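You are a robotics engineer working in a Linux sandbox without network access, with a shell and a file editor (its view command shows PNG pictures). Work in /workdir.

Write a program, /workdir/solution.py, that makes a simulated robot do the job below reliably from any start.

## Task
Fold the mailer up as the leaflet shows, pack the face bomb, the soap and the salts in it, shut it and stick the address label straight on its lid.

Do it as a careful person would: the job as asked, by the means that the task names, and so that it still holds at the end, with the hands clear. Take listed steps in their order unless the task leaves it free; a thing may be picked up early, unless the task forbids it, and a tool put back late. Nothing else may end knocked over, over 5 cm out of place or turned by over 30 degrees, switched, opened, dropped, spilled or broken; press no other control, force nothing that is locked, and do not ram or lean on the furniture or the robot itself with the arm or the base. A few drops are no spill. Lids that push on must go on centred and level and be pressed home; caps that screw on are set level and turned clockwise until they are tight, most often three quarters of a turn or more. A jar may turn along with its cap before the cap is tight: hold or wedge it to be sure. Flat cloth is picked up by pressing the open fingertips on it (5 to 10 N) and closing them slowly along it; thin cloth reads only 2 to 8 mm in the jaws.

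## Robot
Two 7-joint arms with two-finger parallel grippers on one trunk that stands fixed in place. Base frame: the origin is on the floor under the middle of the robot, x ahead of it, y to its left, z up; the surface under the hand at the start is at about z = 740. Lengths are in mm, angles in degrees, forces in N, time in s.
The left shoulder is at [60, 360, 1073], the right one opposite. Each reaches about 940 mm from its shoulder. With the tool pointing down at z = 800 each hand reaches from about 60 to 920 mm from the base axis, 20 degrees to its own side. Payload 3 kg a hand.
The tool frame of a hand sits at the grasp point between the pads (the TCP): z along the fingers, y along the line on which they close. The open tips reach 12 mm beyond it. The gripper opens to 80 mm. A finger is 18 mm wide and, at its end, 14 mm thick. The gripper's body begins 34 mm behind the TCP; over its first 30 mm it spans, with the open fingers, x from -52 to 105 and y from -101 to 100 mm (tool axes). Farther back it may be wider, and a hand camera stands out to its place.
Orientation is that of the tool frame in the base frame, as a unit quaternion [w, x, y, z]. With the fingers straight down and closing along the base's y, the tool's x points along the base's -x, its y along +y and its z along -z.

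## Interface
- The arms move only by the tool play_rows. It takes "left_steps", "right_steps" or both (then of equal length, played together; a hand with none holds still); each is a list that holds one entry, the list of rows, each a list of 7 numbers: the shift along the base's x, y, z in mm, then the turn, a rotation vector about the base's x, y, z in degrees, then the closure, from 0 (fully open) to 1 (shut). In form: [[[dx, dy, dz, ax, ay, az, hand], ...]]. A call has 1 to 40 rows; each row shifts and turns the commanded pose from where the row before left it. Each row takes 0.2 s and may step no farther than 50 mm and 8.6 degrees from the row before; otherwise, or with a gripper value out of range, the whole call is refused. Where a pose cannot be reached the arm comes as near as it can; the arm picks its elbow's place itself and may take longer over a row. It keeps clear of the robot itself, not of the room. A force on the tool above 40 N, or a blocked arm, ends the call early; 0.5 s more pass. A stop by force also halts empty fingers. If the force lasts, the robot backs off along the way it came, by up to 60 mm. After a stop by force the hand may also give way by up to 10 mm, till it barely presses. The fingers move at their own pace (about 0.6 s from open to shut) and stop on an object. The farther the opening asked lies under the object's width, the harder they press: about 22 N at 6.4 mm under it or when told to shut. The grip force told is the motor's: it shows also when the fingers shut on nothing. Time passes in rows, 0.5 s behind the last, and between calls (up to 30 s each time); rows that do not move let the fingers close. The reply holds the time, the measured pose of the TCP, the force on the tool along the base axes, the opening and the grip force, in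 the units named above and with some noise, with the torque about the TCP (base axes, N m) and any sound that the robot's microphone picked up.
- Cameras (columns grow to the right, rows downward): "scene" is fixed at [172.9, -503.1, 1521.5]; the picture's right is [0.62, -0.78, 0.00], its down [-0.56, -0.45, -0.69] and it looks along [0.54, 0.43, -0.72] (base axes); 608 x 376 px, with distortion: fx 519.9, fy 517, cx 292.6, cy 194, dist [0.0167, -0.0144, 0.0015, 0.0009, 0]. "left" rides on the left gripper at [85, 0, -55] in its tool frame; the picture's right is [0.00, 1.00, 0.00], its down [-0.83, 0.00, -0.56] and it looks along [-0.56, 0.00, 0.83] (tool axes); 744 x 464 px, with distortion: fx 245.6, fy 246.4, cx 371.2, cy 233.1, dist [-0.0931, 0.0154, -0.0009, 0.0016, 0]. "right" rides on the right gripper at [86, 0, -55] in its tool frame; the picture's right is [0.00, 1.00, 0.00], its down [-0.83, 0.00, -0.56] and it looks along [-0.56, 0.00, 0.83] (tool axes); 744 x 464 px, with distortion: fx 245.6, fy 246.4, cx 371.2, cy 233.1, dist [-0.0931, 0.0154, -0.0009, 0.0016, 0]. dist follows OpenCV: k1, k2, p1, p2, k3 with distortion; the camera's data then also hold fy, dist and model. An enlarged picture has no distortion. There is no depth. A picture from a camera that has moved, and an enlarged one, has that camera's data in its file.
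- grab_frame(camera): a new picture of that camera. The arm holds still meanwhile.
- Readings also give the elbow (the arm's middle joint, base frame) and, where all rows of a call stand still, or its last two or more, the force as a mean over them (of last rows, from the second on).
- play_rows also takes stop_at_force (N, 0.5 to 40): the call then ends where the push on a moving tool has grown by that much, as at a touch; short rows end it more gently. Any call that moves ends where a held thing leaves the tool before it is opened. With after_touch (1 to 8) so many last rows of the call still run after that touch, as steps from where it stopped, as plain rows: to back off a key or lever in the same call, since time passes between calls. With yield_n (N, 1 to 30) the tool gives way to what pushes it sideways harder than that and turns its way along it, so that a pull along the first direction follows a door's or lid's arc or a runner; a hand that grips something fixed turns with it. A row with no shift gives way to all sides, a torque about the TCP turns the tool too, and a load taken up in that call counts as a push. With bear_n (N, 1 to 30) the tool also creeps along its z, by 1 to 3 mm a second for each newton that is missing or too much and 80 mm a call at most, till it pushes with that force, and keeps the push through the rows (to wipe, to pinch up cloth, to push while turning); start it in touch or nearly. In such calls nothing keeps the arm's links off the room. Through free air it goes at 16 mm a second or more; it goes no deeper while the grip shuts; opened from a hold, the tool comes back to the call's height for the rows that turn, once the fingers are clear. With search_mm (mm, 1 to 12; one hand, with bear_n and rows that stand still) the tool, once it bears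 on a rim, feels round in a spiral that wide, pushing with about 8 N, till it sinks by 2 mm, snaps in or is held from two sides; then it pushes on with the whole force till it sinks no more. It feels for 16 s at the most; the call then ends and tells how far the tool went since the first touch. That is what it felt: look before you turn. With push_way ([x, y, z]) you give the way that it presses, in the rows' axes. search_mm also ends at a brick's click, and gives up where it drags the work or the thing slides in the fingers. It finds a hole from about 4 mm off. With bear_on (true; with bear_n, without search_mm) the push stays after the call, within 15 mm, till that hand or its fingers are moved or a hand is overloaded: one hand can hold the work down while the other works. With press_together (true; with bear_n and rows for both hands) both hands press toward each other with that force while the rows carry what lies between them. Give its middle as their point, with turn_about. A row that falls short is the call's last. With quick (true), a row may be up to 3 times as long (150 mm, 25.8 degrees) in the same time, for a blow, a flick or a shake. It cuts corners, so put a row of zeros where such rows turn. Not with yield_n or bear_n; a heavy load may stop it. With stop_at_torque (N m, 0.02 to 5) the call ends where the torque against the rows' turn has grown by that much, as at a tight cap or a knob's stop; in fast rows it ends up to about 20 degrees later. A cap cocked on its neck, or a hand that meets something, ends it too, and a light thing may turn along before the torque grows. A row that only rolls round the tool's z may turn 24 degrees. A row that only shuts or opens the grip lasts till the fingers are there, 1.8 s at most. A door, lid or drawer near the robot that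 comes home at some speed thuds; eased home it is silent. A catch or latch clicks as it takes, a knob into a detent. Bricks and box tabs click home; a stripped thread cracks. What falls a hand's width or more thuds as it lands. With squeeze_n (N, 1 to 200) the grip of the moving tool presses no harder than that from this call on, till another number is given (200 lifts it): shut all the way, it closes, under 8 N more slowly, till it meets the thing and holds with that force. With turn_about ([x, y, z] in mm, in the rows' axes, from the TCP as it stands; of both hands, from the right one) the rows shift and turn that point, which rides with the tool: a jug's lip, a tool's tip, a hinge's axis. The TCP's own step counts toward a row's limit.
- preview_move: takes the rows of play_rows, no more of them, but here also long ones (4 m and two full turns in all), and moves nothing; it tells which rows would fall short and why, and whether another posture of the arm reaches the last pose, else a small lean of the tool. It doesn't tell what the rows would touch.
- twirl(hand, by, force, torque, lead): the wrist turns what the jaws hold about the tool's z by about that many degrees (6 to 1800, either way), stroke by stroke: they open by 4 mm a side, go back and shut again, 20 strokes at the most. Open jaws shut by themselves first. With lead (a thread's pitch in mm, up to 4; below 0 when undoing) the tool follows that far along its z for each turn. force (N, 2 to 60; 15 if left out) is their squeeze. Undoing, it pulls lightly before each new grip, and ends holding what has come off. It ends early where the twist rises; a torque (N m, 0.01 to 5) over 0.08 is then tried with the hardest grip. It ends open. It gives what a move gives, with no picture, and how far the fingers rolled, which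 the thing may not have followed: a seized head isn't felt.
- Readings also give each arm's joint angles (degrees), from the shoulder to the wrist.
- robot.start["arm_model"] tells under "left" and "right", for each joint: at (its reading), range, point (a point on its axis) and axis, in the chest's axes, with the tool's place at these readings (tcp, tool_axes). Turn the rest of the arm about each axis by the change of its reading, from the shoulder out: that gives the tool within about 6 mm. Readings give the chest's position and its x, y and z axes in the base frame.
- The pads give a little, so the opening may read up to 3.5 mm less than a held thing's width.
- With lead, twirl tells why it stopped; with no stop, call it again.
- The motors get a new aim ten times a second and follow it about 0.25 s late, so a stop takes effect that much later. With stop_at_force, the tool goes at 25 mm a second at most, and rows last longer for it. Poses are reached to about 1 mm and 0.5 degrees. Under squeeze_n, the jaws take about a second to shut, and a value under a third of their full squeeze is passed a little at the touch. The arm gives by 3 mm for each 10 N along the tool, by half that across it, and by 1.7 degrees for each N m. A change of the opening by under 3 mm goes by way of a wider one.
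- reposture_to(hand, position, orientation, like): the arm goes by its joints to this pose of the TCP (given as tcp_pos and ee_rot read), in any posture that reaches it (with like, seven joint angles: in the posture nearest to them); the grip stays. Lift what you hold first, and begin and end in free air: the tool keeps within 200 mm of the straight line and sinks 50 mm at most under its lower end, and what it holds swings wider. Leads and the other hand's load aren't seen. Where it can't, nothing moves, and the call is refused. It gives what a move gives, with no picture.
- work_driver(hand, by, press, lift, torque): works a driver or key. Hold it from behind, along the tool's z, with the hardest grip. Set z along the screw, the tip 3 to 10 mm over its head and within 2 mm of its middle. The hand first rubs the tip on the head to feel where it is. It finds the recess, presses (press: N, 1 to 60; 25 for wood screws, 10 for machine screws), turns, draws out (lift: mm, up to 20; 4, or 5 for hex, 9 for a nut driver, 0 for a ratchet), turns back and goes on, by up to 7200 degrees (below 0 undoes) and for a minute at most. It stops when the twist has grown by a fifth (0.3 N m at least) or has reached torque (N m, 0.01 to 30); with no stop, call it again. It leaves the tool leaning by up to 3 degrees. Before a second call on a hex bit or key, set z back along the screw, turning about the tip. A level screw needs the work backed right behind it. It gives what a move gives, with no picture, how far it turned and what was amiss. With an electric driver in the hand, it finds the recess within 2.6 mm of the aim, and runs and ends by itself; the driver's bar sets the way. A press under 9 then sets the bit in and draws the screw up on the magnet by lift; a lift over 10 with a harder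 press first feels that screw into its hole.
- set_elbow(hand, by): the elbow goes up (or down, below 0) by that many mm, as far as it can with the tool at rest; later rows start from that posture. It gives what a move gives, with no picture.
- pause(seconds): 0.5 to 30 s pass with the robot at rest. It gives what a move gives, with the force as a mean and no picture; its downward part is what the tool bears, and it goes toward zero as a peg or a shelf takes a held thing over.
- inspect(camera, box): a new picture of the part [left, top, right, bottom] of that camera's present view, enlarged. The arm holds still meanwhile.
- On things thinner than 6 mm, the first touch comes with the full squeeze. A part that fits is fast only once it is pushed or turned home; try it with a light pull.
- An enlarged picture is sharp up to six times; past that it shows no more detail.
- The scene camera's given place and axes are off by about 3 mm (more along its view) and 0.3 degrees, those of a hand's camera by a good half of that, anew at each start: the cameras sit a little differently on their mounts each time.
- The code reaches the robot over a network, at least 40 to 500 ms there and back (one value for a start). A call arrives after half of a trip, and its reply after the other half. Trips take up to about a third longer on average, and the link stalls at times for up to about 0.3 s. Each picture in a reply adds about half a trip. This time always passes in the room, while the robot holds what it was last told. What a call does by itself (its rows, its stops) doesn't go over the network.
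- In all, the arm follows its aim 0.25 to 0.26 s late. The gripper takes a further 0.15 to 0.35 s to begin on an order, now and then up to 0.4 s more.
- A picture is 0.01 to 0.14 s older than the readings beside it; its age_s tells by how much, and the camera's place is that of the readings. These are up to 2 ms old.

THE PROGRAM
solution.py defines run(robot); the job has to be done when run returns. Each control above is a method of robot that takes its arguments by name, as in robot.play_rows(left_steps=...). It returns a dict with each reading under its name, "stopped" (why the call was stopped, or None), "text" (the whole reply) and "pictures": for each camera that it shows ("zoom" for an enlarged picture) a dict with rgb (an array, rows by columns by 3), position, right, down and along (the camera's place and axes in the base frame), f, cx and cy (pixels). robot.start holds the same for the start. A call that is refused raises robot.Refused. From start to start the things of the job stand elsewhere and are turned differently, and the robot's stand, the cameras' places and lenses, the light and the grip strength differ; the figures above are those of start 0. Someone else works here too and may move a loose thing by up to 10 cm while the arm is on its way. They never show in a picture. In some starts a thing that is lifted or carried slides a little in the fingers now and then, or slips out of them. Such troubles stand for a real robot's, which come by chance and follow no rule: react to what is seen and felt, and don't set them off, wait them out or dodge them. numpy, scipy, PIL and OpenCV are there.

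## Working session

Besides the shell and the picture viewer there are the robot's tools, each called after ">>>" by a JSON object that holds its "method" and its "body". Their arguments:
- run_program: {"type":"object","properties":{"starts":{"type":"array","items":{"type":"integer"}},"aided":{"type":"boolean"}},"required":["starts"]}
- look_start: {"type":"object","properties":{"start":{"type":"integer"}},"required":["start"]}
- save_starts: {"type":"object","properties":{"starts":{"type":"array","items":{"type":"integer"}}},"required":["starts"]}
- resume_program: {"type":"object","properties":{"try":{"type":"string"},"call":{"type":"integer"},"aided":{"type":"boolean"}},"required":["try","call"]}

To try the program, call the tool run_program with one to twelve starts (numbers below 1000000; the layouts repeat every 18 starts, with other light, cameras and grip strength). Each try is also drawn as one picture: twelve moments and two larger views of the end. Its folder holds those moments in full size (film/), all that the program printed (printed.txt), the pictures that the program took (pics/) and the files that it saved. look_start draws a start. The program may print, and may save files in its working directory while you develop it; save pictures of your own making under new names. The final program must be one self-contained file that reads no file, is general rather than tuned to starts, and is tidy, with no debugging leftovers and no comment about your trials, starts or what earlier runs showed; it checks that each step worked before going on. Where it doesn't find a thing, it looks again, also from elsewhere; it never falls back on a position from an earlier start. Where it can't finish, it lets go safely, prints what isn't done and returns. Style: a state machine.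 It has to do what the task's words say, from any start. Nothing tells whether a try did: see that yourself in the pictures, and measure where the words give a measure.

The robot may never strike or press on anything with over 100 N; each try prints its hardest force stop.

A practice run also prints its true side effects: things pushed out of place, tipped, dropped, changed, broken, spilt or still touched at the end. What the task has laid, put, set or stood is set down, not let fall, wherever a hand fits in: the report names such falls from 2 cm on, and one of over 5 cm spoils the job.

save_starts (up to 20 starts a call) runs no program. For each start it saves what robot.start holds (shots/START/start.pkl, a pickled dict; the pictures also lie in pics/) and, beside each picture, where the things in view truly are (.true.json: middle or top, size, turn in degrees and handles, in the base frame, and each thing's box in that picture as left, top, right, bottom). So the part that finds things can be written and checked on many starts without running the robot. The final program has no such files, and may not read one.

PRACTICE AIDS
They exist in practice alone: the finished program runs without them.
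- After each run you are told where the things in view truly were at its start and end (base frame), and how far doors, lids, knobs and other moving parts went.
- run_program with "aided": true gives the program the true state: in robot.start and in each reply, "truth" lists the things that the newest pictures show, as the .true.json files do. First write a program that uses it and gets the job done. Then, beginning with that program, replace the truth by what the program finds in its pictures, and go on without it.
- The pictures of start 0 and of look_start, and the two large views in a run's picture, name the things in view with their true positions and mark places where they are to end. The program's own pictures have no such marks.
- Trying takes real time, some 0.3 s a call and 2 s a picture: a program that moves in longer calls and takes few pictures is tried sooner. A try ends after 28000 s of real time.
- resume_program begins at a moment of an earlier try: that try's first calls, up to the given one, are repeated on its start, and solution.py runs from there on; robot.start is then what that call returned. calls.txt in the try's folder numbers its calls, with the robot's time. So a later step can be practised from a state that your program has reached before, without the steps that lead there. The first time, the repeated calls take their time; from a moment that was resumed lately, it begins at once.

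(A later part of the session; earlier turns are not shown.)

```bash
cd /workdir; ls; ls src; wc -l src/s*.py; cat mk
```

```text
dev
ed.py
jl
last
lg
log
mk
mont.py
pics
runs
shots
solution.py
src
start0
clr.py
d_spy.py
d_truth.py
dry.py
s1_geometry.py
s2_vision.py
s3_arms.py
s4_bench.py
s5_steps.py
s6_job.py
sv.py
t1.py
t10.py
t11.py
t12.py
t13.py
t2.py
t3.py
t4.py
t5.py
t6.py
t7.py
t8.py
t9.py
tl.py
tv.py
x.py
  258 src/s1_geometry.py
  269 src/s2_vision.py
  149 src/s3_arms.py
  201 src/s4_bench.py
  611 src/s5_steps.py
   72 src/s6_job.py
   10 src/sv.py
 1570 total
#!/usr/bin/env python3
"""mk [final] [extra.py] [@run:call] [=until]  -> solution.py"""
import sys,pickle,glob,os
os.chdir('/workdir/src'); out=''.join(open(f).read().rstrip('\n')+'\n\n\n' for f in sorted(glob.glob('s[0-9]*.py'))).rstrip('\n')+'\n'
if 'final' in sys.argv: out=''.join(l for l in out.splitlines(True) if '"DEV' not in l)
if 'final' not in sys.argv: out+=open('d_spy.py').read()
for a in sys.argv[1:]:
    if a[0]=='@':
        run,n=a[1:].split(':'); d=glob.glob('/workdir/runs/%03d_start%s'%(int(run.split('_')[0]),(run+'_*').split('_')[1]))[0]
        e=[e for e in pickle.load(open(d+'/S.pkl','rb'))['states'] if str(e['n'])==n or e['state']==n][0]
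        out+='RESUME=%r\n'%e; print(os.path.basename(d),e['n'],e['state'])
    elif a=='truth': out+='TRUTH=True\n'
    elif a[0]=='=': out+='UNTIL=%r\n'%a[1:]
    elif a.endswith('.py'): out+=open(a).read()
open('../solution.py','w').write(out); compile(out,'solution.py','exec')
import dis,builtins
g={}; exec(out,g)
def walk(c):
    for i in dis.get_instructions(c):
        if i.opname=='LOAD_GLOBAL' and i.argval not in g and not hasattr(builtins,i.argval) and i.argval!='trial': print('UNDEFINED',i.argval,c.co_name)
    for k in c.co_consts:
        if hasattr(k,'co_code'): walk(k)
walk(compile(out,'s','exec'))
```

```bash
cd /workdir; cat src/s5_steps.py
```

```text
# ------------------------------------------------------------------------------ laying out the blank

def survey(job):
    """Find all things, and correct the hand cameras' mounts on the flat blank."""
    arms = job.arms
    found, views = job.scan({"blank": BLANK, "label": FEEDER, **GOODS})
    blank, job.feeder, job.goods = found.pop("blank"), found.pop("label"), found
    first, middle, last = (frame.origin[:2] for frame in job.goods.values())
    job.tray = Frame(*(first + middle + last) / 3, bearing(*(last - first)))
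    x, y, _ = blank.point(*BLANK_MIDDLE)
    for head in (170, 90, 10):
        arms.move_both({hand: [ROOM(min(x, 620) + 40 * cos(head), y - 170 * SIDE[hand], 150, -SIDE[hand] * head)]
                        for hand in HANDS})
        views += map(arms.view, HANDS)
    rough = Mailer(x=blank.origin[0], y=blank.origin[1], yaw=blank.yaw)
    job.mailer = refine(views, refine(views, rough, list(rough)), list(rough), [arms.mounts[hand] for hand in HANDS])
    if min(share_found([view], job.mailer) for view in views[-8:]) < 0.6:
        raise Trouble("the blank does not look as expected")


def drag_blank(job, route):
    """Slide the flat blank along a route, under the fingertips of both hands."""
    arms, force = job.arms, 8
    leftward = 90 - route[[0, -1], 2].mean()

    def on_blank(hand, spot):
        head, pitch, at = (leftward, 8, TOE) if hand == L else (leftward + 180, -14, HEEL)
        u, v = BLANK_MIDDLE + 98 * vec(cos(head), sin(head))
        return Frame(*spot)(u, v, CARD - depth[hand], head, pitch, at=at)

    depth = dict.fromkeys(HANDS, force / STIFFNESS[2])
    first = {hand: on_blank(hand, route[0]) for hand in HANDS}
    arms.move_both({hand: [ROOM(*first[hand].place[:2], 130, -90 * SIDE[hand]).by(-60 * SIDE[hand] * Y),
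                           first[hand].up(90)] for hand in HANDS})
    if share_found([arms.view(hand) for hand in HANDS], job.mailer) < 0.5:
        raise Trouble("the blank has been moved", "survey")
    arms.move_both({hand: [first[hand].up(14), 30, first[hand].up(7), 8, first[hand]] for hand in HANDS}, rest=2)
    spots = [spot for a, b in zip(route, route[1:])
             for spot in np.linspace(a, b, int(np.abs((b - a) / (7, 7, 3)).max()) + 2)[1:]]
    for k in range(0, len(spots), 6):
        for hand in HANDS:
            depth[hand] += (force - arms.force(hand)[2]) / STIFFNESS[2] / 2
        arms.move_both({hand: [on_blank(hand, spot) for spot in spots[k:k + 6]] for hand in HANDS})
    arms.move_both({hand: [15, arms.slack(hand).up(3), 240, arms.aim[hand].by((0, -60 * SIDE[hand], 150))]
                    for hand in HANDS})
    job.mailer.update(zip(SPOT, route[-1]))
    if not job.measure():
        raise Trouble("the blank is not where it was slid to", "survey")


def behind_far_edge(frame, v=250, z=90):
    return frame(50, v + 19, max(z - 30, 8), pitch=8, at=TOE)


def spot_for_blank(job):
    """A better spot for the flat blank, where its far edge is in reach, or None."""
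    return job.better_spot(R, [behind_far_edge(job.mailer.frame())])


def place_blank(job):
    """Bring the flat blank to a good spot, turning it as far at a time as the arms allow."""
    for _ in range(8):
        goal = spot_for_blank(job)
        if goal is None:
            return
        route = job.route(goal)
        drag_blank(job, route[np.abs(route[:, 2] - route[0, 2]) < 100])
    raise Trouble("the blank does not follow the hands")


# ------------------------------------------------------------------------------ folding

def require(job, name, least, most=180, back_to=None):
    if not least <= job.mailer[name] <= most:
        raise Trouble(f"the {name} stands at {job.mailer[name]:.0f} degrees", back_to)


def lift_front_edge(job):
    """Raise the blank's front edge by friction on the shut fingers of the right hand.

    The hand rolls as it rises, so that more of the finger overlaps the edge. Gives the pose on
    the edge as a function of the wall's angle and the hand's lean.
    """
    arms, frame, push = job.arms, job.mailer.frame(), 7.5

    def on_edge(angle, inward, lean=0):
        v = 54 + (58 - inward) * cos(angle) + 1.5 * sin(angle)
        z = 1.5 + (58 - inward * min(1, angle / 30)) * sin(angle) - 1.5 * cos(angle)
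        head, roll = np.interp(z, (12, 26), (83, 90)), min(23, 1.75 * z)
        return frame(18, -v, z + 0.5, head, -lean, -roll, at=(8.7, -FINGER, 12.2))

    start, inward, outward = on_edge(0, -5), 1.5, frame.shift(0, -1)
    arms.move(R, start.up(50), start.up(6), 20, start.up(3), 4, start.up(1.5), rest=2)
    lag = arms.lag(R)[2]
    arms.move(R, 4, start.up(lag), on_edge(0, inward).up(lag), rest=2)
    while (force := arms.force(R) @ outward) < push - 1.5:
        inward += (push - force) / 3
        if inward > 10:
            raise Trouble("the fingers do not meet the blank's edge")
        arms.move(R, 4, on_edge(0, inward).up(lag), rest=2)

    def arc(angle, lean=0):
        pose = on_edge(angle, np.interp(angle, (0, 20, 44), (2.5, 3, 1.5)), lean)
        return pose.by(outward * (force / 3 - inward)).up(lag)

    arms.move(R, 40, *map(arc, (2, 4, 7, 10, 13, 16, 20, 23.5, 26.5)), rest=2)
    if arms.force(R) @ outward < 1.5:
        raise Trouble("the blank's edge has slipped off the fingers")
    return arc


def pin_behind_front_wall(job):
    """The left hand pins the base, the right one gets ready. Gives the left hand's way out."""
    arms, frame = job.arms, job.mailer.frame()
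    pin = frame(-10, 26, 3.3, 90, 26, width=70, at=TOE)
    arms.move_both({L: [frame(-100, 0, 200, 180, width=70), pin.up(100), pin.up(10)],
                    R: [frame(120, -140, 160, 80)]})
    arms.press(L, pin, 24, frame.shift(0, 4.5))
    return [pin.up(80), frame(-100, 0, 180, 170, width=70)]


def crease_front_wall(job):
    """Lift the front edge so high that the wall keeps a bend."""
    job.look("front wall")
    if job.mailer["front wall"] > 5:
        return
    if spot_for_blank(job) is not None:
        raise Trouble("the blank is off its spot", "place blank")
    arms, frame = job.arms, job.mailer.frame()
    way_out = pin_behind_front_wall(job)
    lift_front_edge(job)
    arms.pause(3)
    arms.move(R, 30, arms.aim[R].by(frame.shift(0, -14)), 240, frame(140, -130, 170, 60))
    arms.ease(L, *way_out)
    job.expect({"front wall": 9})
    require(job, "front wall", 5)


def fold_front_wall(job):
    """Bend the front wall over until it stays upright."""
    arms, frame = job.arms, job.mailer.frame()

    def on_wall(angle, radius, roll=0, gap=1.5):
        v, z = 54 + radius * cos(angle) + gap * sin(angle), 1.5 + radius * sin(angle) - gap * cos(angle)
        return frame(18, -v, z, 90, -np.interp(angle, (95, 145), (34, 47)), -roll, at=(8.7, -FINGER, 12.2))

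    def push(*way):
        arms.move(R, *way, rest=2)
        if arms.force(R) @ outward < 1:
            raise Trouble("the front wall has slipped off the fingers")

    outward, angle, way_out = frame.shift(0, -1), job.mailer["front wall"], pin_behind_front_wall(job)
    if angle < 22:
        arc, slack = lift_front_edge(job), 0
        for stage in ((30, 6), (34, 13), (38, 20), (44, 28)):
            slack += (arms.force(R) @ outward - 7) / 3.5
            push(40, arc(*stage).by(outward * min(slack, 4)))
        arms.move(R, 30, on_wall(55, 50, 10, 2.5))
    else:
        under = on_wall(min(angle, 70) - 12, 54, gap=4)
        arms.move(R, under.by(25 * outward).up(50), 80, under.by(12 * outward), 40, under)
    push(60, *(on_wall(angle, 49) for angle in range(65, 146, 10)), 20, on_wall(149, 50))
    arms.pause(20)
    arms.move(R, 80, *(on_wall(angle, 52) for angle in (130, 110, 90, 70)), frame(32, -110, 90, 90, -25),
              240, frame(140, -130, 170, 60))
    arms.ease(L, *way_out)
    job.expect({"front wall": 87, "left front ear": -11, "right front ear": -11})
    require(job, "front wall", 80)


def crease_back_wall(job):
    """The right hand pins the back wall, the left one tips the base up against it."""
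    if job.mailer["back wall"] > 12:
        return
    job.pinch(L, "front", [behind_far_edge(job.mailer.frame())])
    arms, frame = job.arms, job.mailer.frame()
    level = arms.aim[L]

    def tipped(angle, pose=level):
        return pose.turned(frame.point(0, 54, CARD / 2), frame.shift(-1, 0), angle)

    pin, aside = frame(55, 80, 3.3, 90, 24, width=40, at=TOE), frame(150, 60, 190, 30, 20, width=40)
    arms.move(R, aside, pin.up(60), 100, pin.up(10))
    arms.press(R, pin, 22)
    arms.move(L, 60, *map(tipped, range(5, 56, 5)), rest=2)
    arms.pause(8)
    arms.move(L, 60, *map(tipped, range(49, 23, -5)))
    # The lid now outweighs the rest, so the blank stays tipped.
    job.way_out = [tipped(24, pose) for pose in job.way_out]
    arms.ease(R, 60, pin.up(40), 240, pin.up(110), aside)
    job.let_go()
    job.expect({"rock": 24, "back wall": 0})
    require(job, "back wall", 12)


def fold_back_wall(job):
    """The left hand pins the left side, the right one carries the lid over and leans on it."""
    require(job, "back wall", 12, back_to="back crease")
    arms, frame = job.arms, job.mailer.frame()

    def behind(angle, radius, pitch, drop=0, u=0):
        v, z = 54 + radius * cos(angle) + 1.5 * sin(angle), 1.5 + radius * sin(angle) - 1.5 * cos(angle)
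        return frame(u, v, z - drop, pitch=pitch, at=TOE)

    _, v, z = job.mailer.point("flap", 0, 268)
    pin = job.mailer.frame(L)(182, 0, 3.3, 0, 16, width=66, at=TOE)
    arms.move_both({L: [pin.up(100), pin.up(40), 40, pin.up(10)], R: [frame(200, min(v, 150) + 40, 220, -70)]})
    arms.press(L, pin, 27)
    way_out = [frame(0, 12, 76, pitch=-42), frame(10, 62, 88, pitch=-45), frame(110, 95, 90, pitch=-45),
               frame(190, 90, 115, pitch=-40)]
    if job.mailer["back wall"] < 65:
        arc = [behind(angle, 213, np.interp(angle, (30, 50), (8, 0)), np.interp(angle, (35, 60), (24, 14)), 65 - angle / 2)
               for angle in np.linspace(bearing(v - 54, z) + 8, 90, 8)]
        beyond = behind_far_edge(frame, v, z)
        arms.move(R, beyond.up(55), beyond, 40, beyond.by(frame.shift(0, -16)),
                  60, *arc, 120, *(behind(angle, 198, 90 - angle) for angle in (100, 110, 122)))
    else:
        arms.move(R, *way_out[:1:-1], 60, way_out[1])
    arms.move(R, 80, behind(120, 88, -38), 50, behind(130, 88, -35), behind(140, 88, -30),
              20, behind(151, 88, -28), rest=2)
    arms.pause(20)
    arms.move(R, 120, *way_out)
    arms.ease(L, pin.up(90))
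    job.expect({"back wall": 87, "rock": 0, "lid": 13, "flap": 2, "left back ear": -8, "right back ear": -8})
    require(job, "back wall", 80)


# For each angle of a back ear: the hand's head, pitch, roll and opening.
BACK_EAR = {-8: (0, 31, -5, 80), 10: (-8, 31, -3, 70), 30: (-20, 31, 0, 56), 50: (-38, 30, 6, 42),
            70: (-62, 28, 12, 36), 90: (-86, 28, 9, 36), 110: (-91, 28, 4, 30), 130: (-90, 30, 3, 20),
            142: (-90, 31, 4, 20), 154: (-89, 32, 5, 20)}
FRONT_EAR = ((134, -85, 22, -90, 0, 0), (137, -56, 22, -80, 0, 4), (135, -44, 22, -75, 3, 8),
             (128, -30, 22, -70, 8, 12), (117, -20, 23, -70, 10, 14), (103, -16, 24, -75, 11, 14),
             (88, -18, 25, -82, 10, 14), (74, -29, 26, -90, 6, 14))


def back_ear_way(mailer, hand):
    """Where one finger of the open hand hooks behind a back ear, and the way on which it takes it round."""
    frame, hinge = mailer.frame(hand), mailer.point("back wall", 0, 88)[1]

    def on_ear(angle, head, pitch, roll, width):
        u, v = 95 + 43 * cos(angle) + 1.5 * sin(angle), hinge - 43 * sin(angle) + 1.5 * cos(angle)
        return frame(u, v, np.interp(angle, (0, 50), (39, 36)), head, pitch, roll, width, (-8.7, -width / 2, 12.2))

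    way = [on_ear(angle, *hold) for angle, hold in BACK_EAR.items()]
    start = way[0].by(frame.shift(2, 5 - 0.8 * min(mailer[f"{hand} back ear"], 0)))
    return [start.by(frame.shift(14, 0, 35)), start, *way]


def fold_ears(job, hand):
    """Turn both ears of one side in over the base."""
    job.pinch(OTHER[hand], "front", back_ear_way(job.mailer, hand))
    arms, frame = job.arms, job.mailer.frame(hand)
    back, front = f"{hand} back ear", f"{hand} front ear"
    if job.mailer[back] < 82:
        way = back_ear_way(job.mailer, hand)
        arms.move(hand, way[0].by(frame.shift(31, 0, 40)), 100, way[0], 60, *way[1:])
        arms.pause(8)
        arms.move(hand, 80, *way[-2:6:-1], way[7].by(frame.shift(15, -5, 40)), 240, frame(150, -30, 100, -90, 10))
    if min(job.mailer[back], job.mailer[front]) < 82:
        way = [frame(*pose) for pose in FRONT_EAR]
        arms.move(hand, way[0].up(65), 100, way[0], 60, *way[1:], rest=20)
        arms.move(hand, 80, *way[-2:2:-1], frame(135, -25, 85), 240, frame(180, -40, 130, -70))
    job.expect({"back wall": 74, back: 88, front: 92}, "lid")
    require(job, back, 78)
    require(job, front, 78)


def side_panels(hand):
    return [f"{hand} {part}" for part in ("outer wall", "wall top", "inner wall")]


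def square_back_wall(job, hand):
    """Pull the back wall upright by pressing down on its ear."""
    arms, frame = job.arms, job.mailer.frame(hand)
    arms.move(hand, frame(150, -25, 110, -90, 20), frame(97, 30, 80, -95, 30), 40, frame(97, 32, 62, -95, 30),
              15, frame(97, 26, 55, -95, 31), frame(96, 18, 49, -95, 33), frame(96, 14, 45, -95, 33))
    arms.pause(10)
    arms.move(hand, 30, frame(96, 14, 62, -95, 33), 240, frame(95, 0, 80, -95, 33), frame(150, -25, 100))
    job.expect({"back wall": 86}, "lid")


def beside_side(mailer, hand, u=230):
    return mailer.frame(hand)(u, -4, 63, 0, 21, at=HEEL)


def raise_side(job, hand):
    """The holder tilts the mailer, the other hand goes under the side's edge and keeps it up."""
    arms, frame, holder = job.arms, job.mailer.frame(hand), OTHER[hand]
    level, panels, height = arms.aim[holder], side_panels(hand), 86

    def edge_height():
        return job.mailer.point(panels[-1], 219 * frame.side, 0)[2]

    def tilted(pose, share):
        pose = pose.turned(frame.point(-100, 0), frame.shift(0, -frame.side), 12 * share)
        return pose.up(22 * share)

    def holding(share):
        return tilted(level.turned(frame.point(0, -54), frame.axes[:, 0], 4 * share), share)

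    def under_edge(share):
        u, _, z = np.abs(frame.local(tilted(frame(98.2, 0, 1.5, at=(0, 0, 0)), share).place))
        return beside_side(job.mailer, hand, u + np.sqrt(121 ** 2 - (height - z) ** 2) - 11)

    shares = np.linspace(0, np.clip(1.02 - edge_height() / height, 0, 1), 16)
    arms.move(hand, beside_side(job.mailer, hand).up(50))
    arms.move_both({holder: map(holding, shares), hand: [beside_side(job.mailer, hand)]})
    arms.move(hand, 40, under_edge(shares[-1]), rest=2)
    lowered = arms.move_both({holder: map(holding, shares[::-1]), hand: map(under_edge, shares[::-1])},
                             rest=2, stop_at_force=16)
    if not lowered:
        raise Trouble(f"the mailer has slid in the {holder} hand")
    job.check_hold()
    if not job.measure(panels, dict(zip(panels, (35, 10, 10)))) or edge_height() < 65:
        raise Trouble(f"the {hand} side has not stayed up")


def rolling_way(mailer, hand):
    """The way on which the back of a finger stands a side up and rolls it over, ending astride it."""
    frame, back = mailer.frame(hand), (0, 30 + FINGER, 12.2)

    def on_wall(angle, head, pitch, roll, at, width=0):
        u, z = 98.2 + 105 * cos(angle) + 1.5 * sin(angle), 1.5 + 105 * sin(angle) - 1.5 * cos(angle)
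        return frame(u, -10, z, head, pitch, roll, width, at)

    leaning = on_wall(60, -84, 15, 26, (0, FINGER, 12.2))
    return [on_wall(46, -10, 24, 5, HEEL), on_wall(49, -35, 24, 15, (-8.7, 7, 12.2)),
            on_wall(54, -60, 18, 24, (-8.7, FINGER, 12.2)), leaning, leaning.grip(60),
            on_wall(82, -88, 15, 20, back, 60), on_wall(92, -90, 15, 16, back, 60),
            *(frame(u, -10, z, -90, 15, roll, 60, back) for u, z, roll in ((78, 102, 12), (60, 91, 6), (50, 77, 0))),
            frame(93, -5, 60, -90, 10, width=60), frame(93, -2, 45, -90, 8, width=60), frame(94.5, 4, 24, -90, 6, width=60)]


def latch(job, hand):
    """Squeeze the rolled wall and bear down on it until its tabs click."""
    arms, astride = job.arms, job.arms.aim[hand]
    arms.clicks = 0
    for squeeze in (18, 22, 14, 18):
        arms.move(hand, *map(astride.grip, (36, 18, 0)), rest=5, squeeze_n=squeeze)
        for _ in range(3):
            arms.move(hand, 8, arms.aim[hand].up((arms.force(hand)[2] - 26) / STIFFNESS[2]), rest=6)
        arms.move(hand, arms.aim[hand].grip(30), 12, astride.grip(30), squeeze_n=FULL_SQUEEZE)
        if arms.clicks:
            return
    raise Trouble(f"the tabs of the {hand} wall have not clicked")


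def fold_side_wall(job, hand):
    """Stand the outer wall up, roll the inner wall over the ears and latch it."""
    arms, panels = job.arms, side_panels(hand)
    job.pinch(OTHER[hand], "front", [beside_side(job.mailer, hand), *rolling_way(job.mailer, hand)])
    if sum(job.mailer[name] for name in panels) < 90:
        if job.mailer["back wall"] < 85:
            square_back_wall(job, hand)
        raise_side(job, hand)
    frame, way = job.mailer.frame(hand), rolling_way(job.mailer, hand)
    arms.move(hand, 60, *way[:-3], 40, *way[-3:])
    job.mailer.update(dict.fromkeys([*panels, f"{hand} back ear", f"{hand} front ear"], 90))
    latch(job, hand)
    arms.move(hand, way[-1].grip(30), 80, frame(95, -15, 100, -90, 10, width=30), 240, frame(170, -40, 140, -70))
    job.look("back wall", panels[0], "lid")
    require(job, panels[0], 82)


# ------------------------------------------------------------------------------ packing

# How a good is gripped (its width, how high over its foot, how far off its middle), and the
# hand's place and lean when it sets the good down in the mailer.
Packing = namedtuple("Packing", "width height off u v pitch roll")
PACKING = {"face bomb": Packing(46, 4, 0, -46, 12, 8, 12), "soap": Packing(44, 6, 0, 45, 18, 12, -12),
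           "salts": Packing(40, 12, 10, -1, -14, 0, 0)}
INSIDE = rectangle(-88, 88, -52, 52)


def open_lid(job):
    """Bend the lid back, so that a hand fits into the mailer."""
    job.pinch(L, "front")
    frame = job.mailer.frame()
    job.arms.move(R, frame(170, -20, 150, -80, 25), frame(70, 5, 140, -90, 30), 80, frame(70, 125, 140, -90, 30), rest=10)
    job.arms.move(R, frame(70, 10, 130, -90, 30), frame(200, -20, 160))
    job.expect({"lid": -13})
    require(job, "lid", -45, -4)


def find_good(job, name):
    """Where one of the goods lies now, with the left hand above it."""
    good = job.look_down(L, GOODS[name], job.goods[name])
    if not good:
        job.goods.update(job.scan({name: GOODS[name]})[0])
        raise Trouble(f"the {name} has moved")
    job.goods[name] = good
    return good


def pack(job, name):
    """Take one of the goods from wherever it lies and set it down in the mailer."""
    def check_grip():
        if arms.pose(L).width < 10:
            job.laden = None
        if not 15 < arms.pose(L).width < how.width + 4:
            raise Trouble(f"the {name} does not sit in the jaws")

    job.let_go()
    job.put_back()
    job.look()
    arms, frame, how = job.arms, job.mailer.frame(), PACKING[name]
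    arms.move(R, frame(280, -40, 200, -25, width=80))
    good = find_good(job, name)
    if outside(borders(INSIDE), frame.local(good.origin)) < 0:
        return
    head = 180 if GOODS[name].period == 1 else 160 + wrap(good.yaw - 70, 180)
    foot = 4 if outside(TRAY_BORDER, job.tray.local(good.origin)) < 0 else 0
    grasp = Frame(*good.origin[:2], head)(how.off, 0, foot + how.height, 0, how.pitch, width=how.width + 18)
    arms.move(L, grasp.up(70), 100, grasp.up(28))
    seen = pinpoint(arms.view(L), GOODS[name], good)
    print("DEV seen", seen and good.local(seen.origin).round())
    if not seen or not seen.near(good, 18):
        raise Trouble(f"the {name} has been moved")
    arms.move(L, 25, grasp, stop_at_force=4)
    if arms.aim[L].place[2] > grasp.place[2] + 5:
        raise Trouble(f"the fingers do not get round the {name}")
    job.pick(L)
    check_grip()
    way_in = [frame(u, -20, 90, -90, how.pitch) for u in (-280, -160)]
    arms.move(L, 60, job.taken_at.up(20), 200, job.taken_at.up(80), *way_in)
    check_grip()
    if not job.measure():
        raise Trouble("the mailer has been moved")
    frame = job.mailer.frame()
    put = frame(how.u, how.v, CARD + how.height + how.width / 2 * sin(abs(how.roll)), -90, how.pitch, how.roll)
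    arms.move(L, 200, frame(how.u / 2, -10, 90, -90, how.pitch),
              100, frame(0.8 * how.u, how.v, 60, -90, how.pitch, how.roll), 60, put.up(14))
    check_grip()
    job.set_down(put)
    free = arms.aim[L]
    arms.move(L, 40, free.by(frame.shift(-how.u / 10, -2, 22)),
              100, frame(0.6 * how.u, -10, 80, -90, how.pitch, width=free.width), 240, frame(-20, -20, 170, width=80))
    job.goods[name] = Frame(*frame.point(how.u, how.v + how.off)[:2], frame.yaw)
    if not pinpoint(arms.view(L), GOODS[name], job.goods[name]):
        raise Trouble(f"the {name} does not show in the mailer")


# ------------------------------------------------------------------------------ shutting

WING = ((119, 80, 120, 0, 28), (126, 55, 120, -15, 28), (125, 34, 120, -35, 28), (116, 22, 120, -50, 28),
        (105, 18, 120, -62, 28), (92, 20, 120, -72, 28), (82, 24, 120, -80, 28), (72, 33, 120, -86, 30),
        (68, 44, 120, -90, 31))


def fold_wing(job, hand):
    """Bend one of the lid's wings forward until it stays square."""
    job.pinch(OTHER[hand], "side")
    arms, frame, wing = job.arms, job.mailer.frame(hand), f"{hand} wing"
    aside, way = frame(200, 0, 150, -20, 28), [frame(*pose) for pose in WING]
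    arms.move(hand, aside, frame(185, 108, 120, 0, 28), 100, frame(117, 108, 120, 0, 28), 60, *way, rest=25)
    arms.move(hand, 100, *way[-2:2:-1], frame(150, 10, 120, -40, 28), aside)
    job.expect({"lid": -3, wing: 91})
    require(job, wing, 85)


def fold_flap(job):
    """Start the flap's crease in the jaws, then buckle it forward with the palm."""
    job.pinch(L, "side", way_behind_lid(job.mailer.frame()))
    arms, frame = job.arms, job.mailer.frame()

    def palm(v, z, width=80):
        return frame(20, v, z - 35, 0, 20, width=width)

    def holding(lid, flap, width=0):
        v, z = LID_HINGE + LID_LENGTH * vec(-sin(lid), cos(lid)) + (1, 0)
        return palm(v, z + 53.5, width).turned(frame.point(0, v, z), frame.shift(1, 0), lid + flap)

    arms.move(R, frame(170, 30, 260, 0, 20, width=80), holding(-5, 5, 80).up(60), 100, holding(-5, 5, 80), holding(-5, 5),
              50, holding(-20, 32), holding(-30, 55), rest=10)
    arms.move(R, 50, holding(-15, 26), holding(-15, 26, 80), 60, palm(84, 216), 20, palm(84, 208), palm(70, 198),
              40, palm(58, 180), palm(48, 164), rest=2)
    arms.move(R, 100, palm(58, 190), palm(50, 260), 240, frame(170, 30, 260, 0, 20))
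    job.let_go()
    job.expect({"lid": -3, "flap": 48})
    require(job, "flap", 35)


def behind_lid(frame, gape):
    """The right hand with a finger at the back wall and its palm on the lid, which gapes by an angle."""
    roll, overhang, v = np.interp(gape, (0, 20, 48, 68), (0, 2, 18, 33)), 57, 56.5
    for _ in range(5):
        palm = (55.5 - v + overhang * cos(roll) - 46 * sin(roll)) * sin(gape) + 1.5
        z = LID_HINGE[1] + palm / cos(gape) - 46 * cos(roll) - overhang * sin(roll)
        v = 56.5 + np.clip(60 - z, 0, 35) * max(0, sin(19 - roll))
    firm = np.interp(gape, (42, 68), (1, 0))
    return frame(35, v - 3 * firm, z - 5 * firm, 0, 0, roll, 60, (0, 30 + FINGER, 12.2))


def way_behind_lid(frame):
    return [behind_lid(frame, 68).by(frame.shift(*off)) for off in ((70, 15, 70), (0, 15, 0))]


def shut_lid(job):
    """The left hand tucks the flap in. The right one backs the box and pushes the lid with its palm."""
    arms, frame = job.arms, job.mailer.frame()
    behind = partial(behind_lid, frame)

    def heel(v, z, pitch):
        return frame(-15, v, z, -90, pitch, width=76, at=HEEL)

    def on_flap(angle, radius, pitch):
        return heel(*LID_HINGE + radius * vec(-cos(angle), sin(angle)), pitch)

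    _, v, z = job.mailer.point("flap", 0, 263.5)
    arms.move_both({L: [frame(-120, 0, 260, -110, 10, width=76), heel(50, 250, 5)],
                    R: [frame(200, 100, 150, 0, 10, width=60), way_behind_lid(frame)[0]]})
    arms.move(L, 60, heel(v + 19, z + 3, 5), heel(v + 5, z - 8, 5), on_flap(68, 116, 12), on_flap(56, 109, 15))
    arms.move(R, way_behind_lid(frame)[1], 30, behind(68))
    for gape, *tuck in ((58, 46, 103, 18), (50, 36, 99, 20), (42, 27, 97, 22), (33, 18, 97, 24),
                        (25, 10, 98, 26), (18, 5, 101, 28)):
        arms.move_both({L: [on_flap(*tuck)], R: [behind(gape)]}, speed=40, spin=15)
        if arms.force(R)[2] > 24:
            raise Trouble("the lid is stuck")
    arms.move(L, 30, heel(-70, 80, 28), 100, heel(-110, 90, 20), 240, frame(-170, -90, 150, -130, width=76))
    for gape in (12, 6, 3, 0, -2):
        arms.move(R, 15, behind(gape), rest=4)
        if arms.force(R)[2] > 28:
            break
    arms.move(R, 20, behind(8), behind(8).by(frame.shift(0, 5, 30)), 100, frame(60, 80, 160, 0, width=60))
    job.mailer["flap"] = 90
    job.expect({"lid": 89})
    require(job, "lid", 78)
    press_lid(job, R, [(0, -34)], 6, width=70)
    job.expect({"lid": 91})
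    require(job, "lid", 84)


def press_lid(job, hand, spots, force, width):
    """Press on the shut lid with the flat of the fingertips."""
    arms, frame = job.arms, job.mailer.frame(hand)
    for u, v in spots:
        pose = frame(u, v, LID_TOP, width=width)
        arms.move(hand, pose.up(22))
        arms.move(hand, 25, pose.up(2), 10, pose.up(-12), stop_at_force=force)
        arms.move(hand, *[arms.aim[hand].up(-1)] * 3, 80, pose.up(22))


# ------------------------------------------------------------------------------ the label

# The jaws hold the label this far from its middle, leaning by this much.
LABEL_GRIP, LABEL_LEAN = 30, 42
# The fingertips' ways, as v and z, that take the label off the feeder and roll it onto the lid.
PEELING = ((1, 82), (4, 90), (8, 98), (12, 108), (16, 118), (25, 135))
LAYING = ((-2, 55), (-11, 45), (-18, 34), (-23, 23), (-26.5, 14))


def peel_label(job):
    """Peel the label off its feeder by the free end."""
    arms = job.arms
    label = job.look_down(R, FEEDER, job.feeder, head=-90)
    if not label:
        job.feeder = job.scan({"label": FEEDER})[0]["label"]
        raise Trouble("the label's feeder has been moved")
    job.feeder = label

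    def peeling(v, z, width=0, lean=LABEL_LEAN):
        return label(0, v - LABEL_GRIP, z, 0, 0, -lean, width)

    arms.move(R, peeling(-30, 150, 36, 20), peeling(-30, 85, 36), 40, peeling(0, 76, 36))
    job.pick(R, 10)
    arms.move(R, 15, *(peeling(*place) for place in PEELING), 40, peeling(30, 155))


def lay_label(job):
    """See how the label sits in the jaws, and roll it onto the lid from its far end."""
    arms, frame = job.arms, job.mailer.frame()

    def label_plane(pose):
        return pose.point(TIP) + LABEL_GRIP * pose.axes[:, 2], pose.axes @ rot(X, 90)

    shown = frame(-35, 0, LID_TOP + 64, 90, 0, -LABEL_LEAN)
    arms.move_both({L: [frame(-160, 0, 250, 180, 20, width=80)], R: [120, shown.by(frame.shift(60, 0, 25)), shown]},
                   spin=30, rest=3)
    slip = pinpoint(arms.view(L).onto(*label_plane(arms.pose(R))), LABEL._replace(height=0), ROOM, 30)
    if not slip:
        job.laden = None
        raise Trouble("the label does not show in the jaws", "peel label")
    print("DEV slip", slip.origin[:2].round(1), slip.yaw)

    def laying(v, z):
        pose = frame(0, v, LID_TOP + z, 0, 0, -LABEL_LEAN)
        middle, axes = label_plane(pose)
        return pose.by(-axes[:, :2] @ slip.origin[:2]).turned(middle, axes[:, 2], -slip.yaw)

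    arms.move(R, 100, laying(-2, 70), 20, *(laying(*place) for place in LAYING), spin=30)
    job.laden = None
    pin = job.mailer.frame(L)(8, 27, LID_TOP + 1, 45, 28, at=TOE)
    arms.move(L, pin.by(frame.shift(-110, 40, 70)), pin.by(frame.shift(-15, 10, 20)), 60, pin.up(6), 10, pin.up(-3), rest=2)
    free = arms.aim[R].by(-6 * arms.aim[R].axes[:, 1]).grip(12)
    arms.move(R, 30, free, rest=4)
    arms.move(R, 10, free.by(frame.shift(0, -20)), 40, free.by(frame.shift(0, -35, 30)), 240, frame(150, -100, 170, -10))
    arms.ease(L, pin.up(40), frame(-30, 0, 120))


def press_label(job):
    """Press the label down along its length, and see how it lies."""
    frame = job.mailer.frame()
    press_lid(job, L, [(0, v) for v in (34, 18, 2, -14, -30)], 5, width=8)
    job.arms.move(L, frame(0, 50, 190, width=80))
    view = job.arms.view(L)
    job.look("lid")
    label = pinpoint(view, LABEL, job.mailer.frame(), 30)
    if not label or abs(wrap(label.yaw - job.mailer["yaw"])) > 6:
        print("Not done: the label does not lie straight on the lid")
    require(job, "lid", 82)
```

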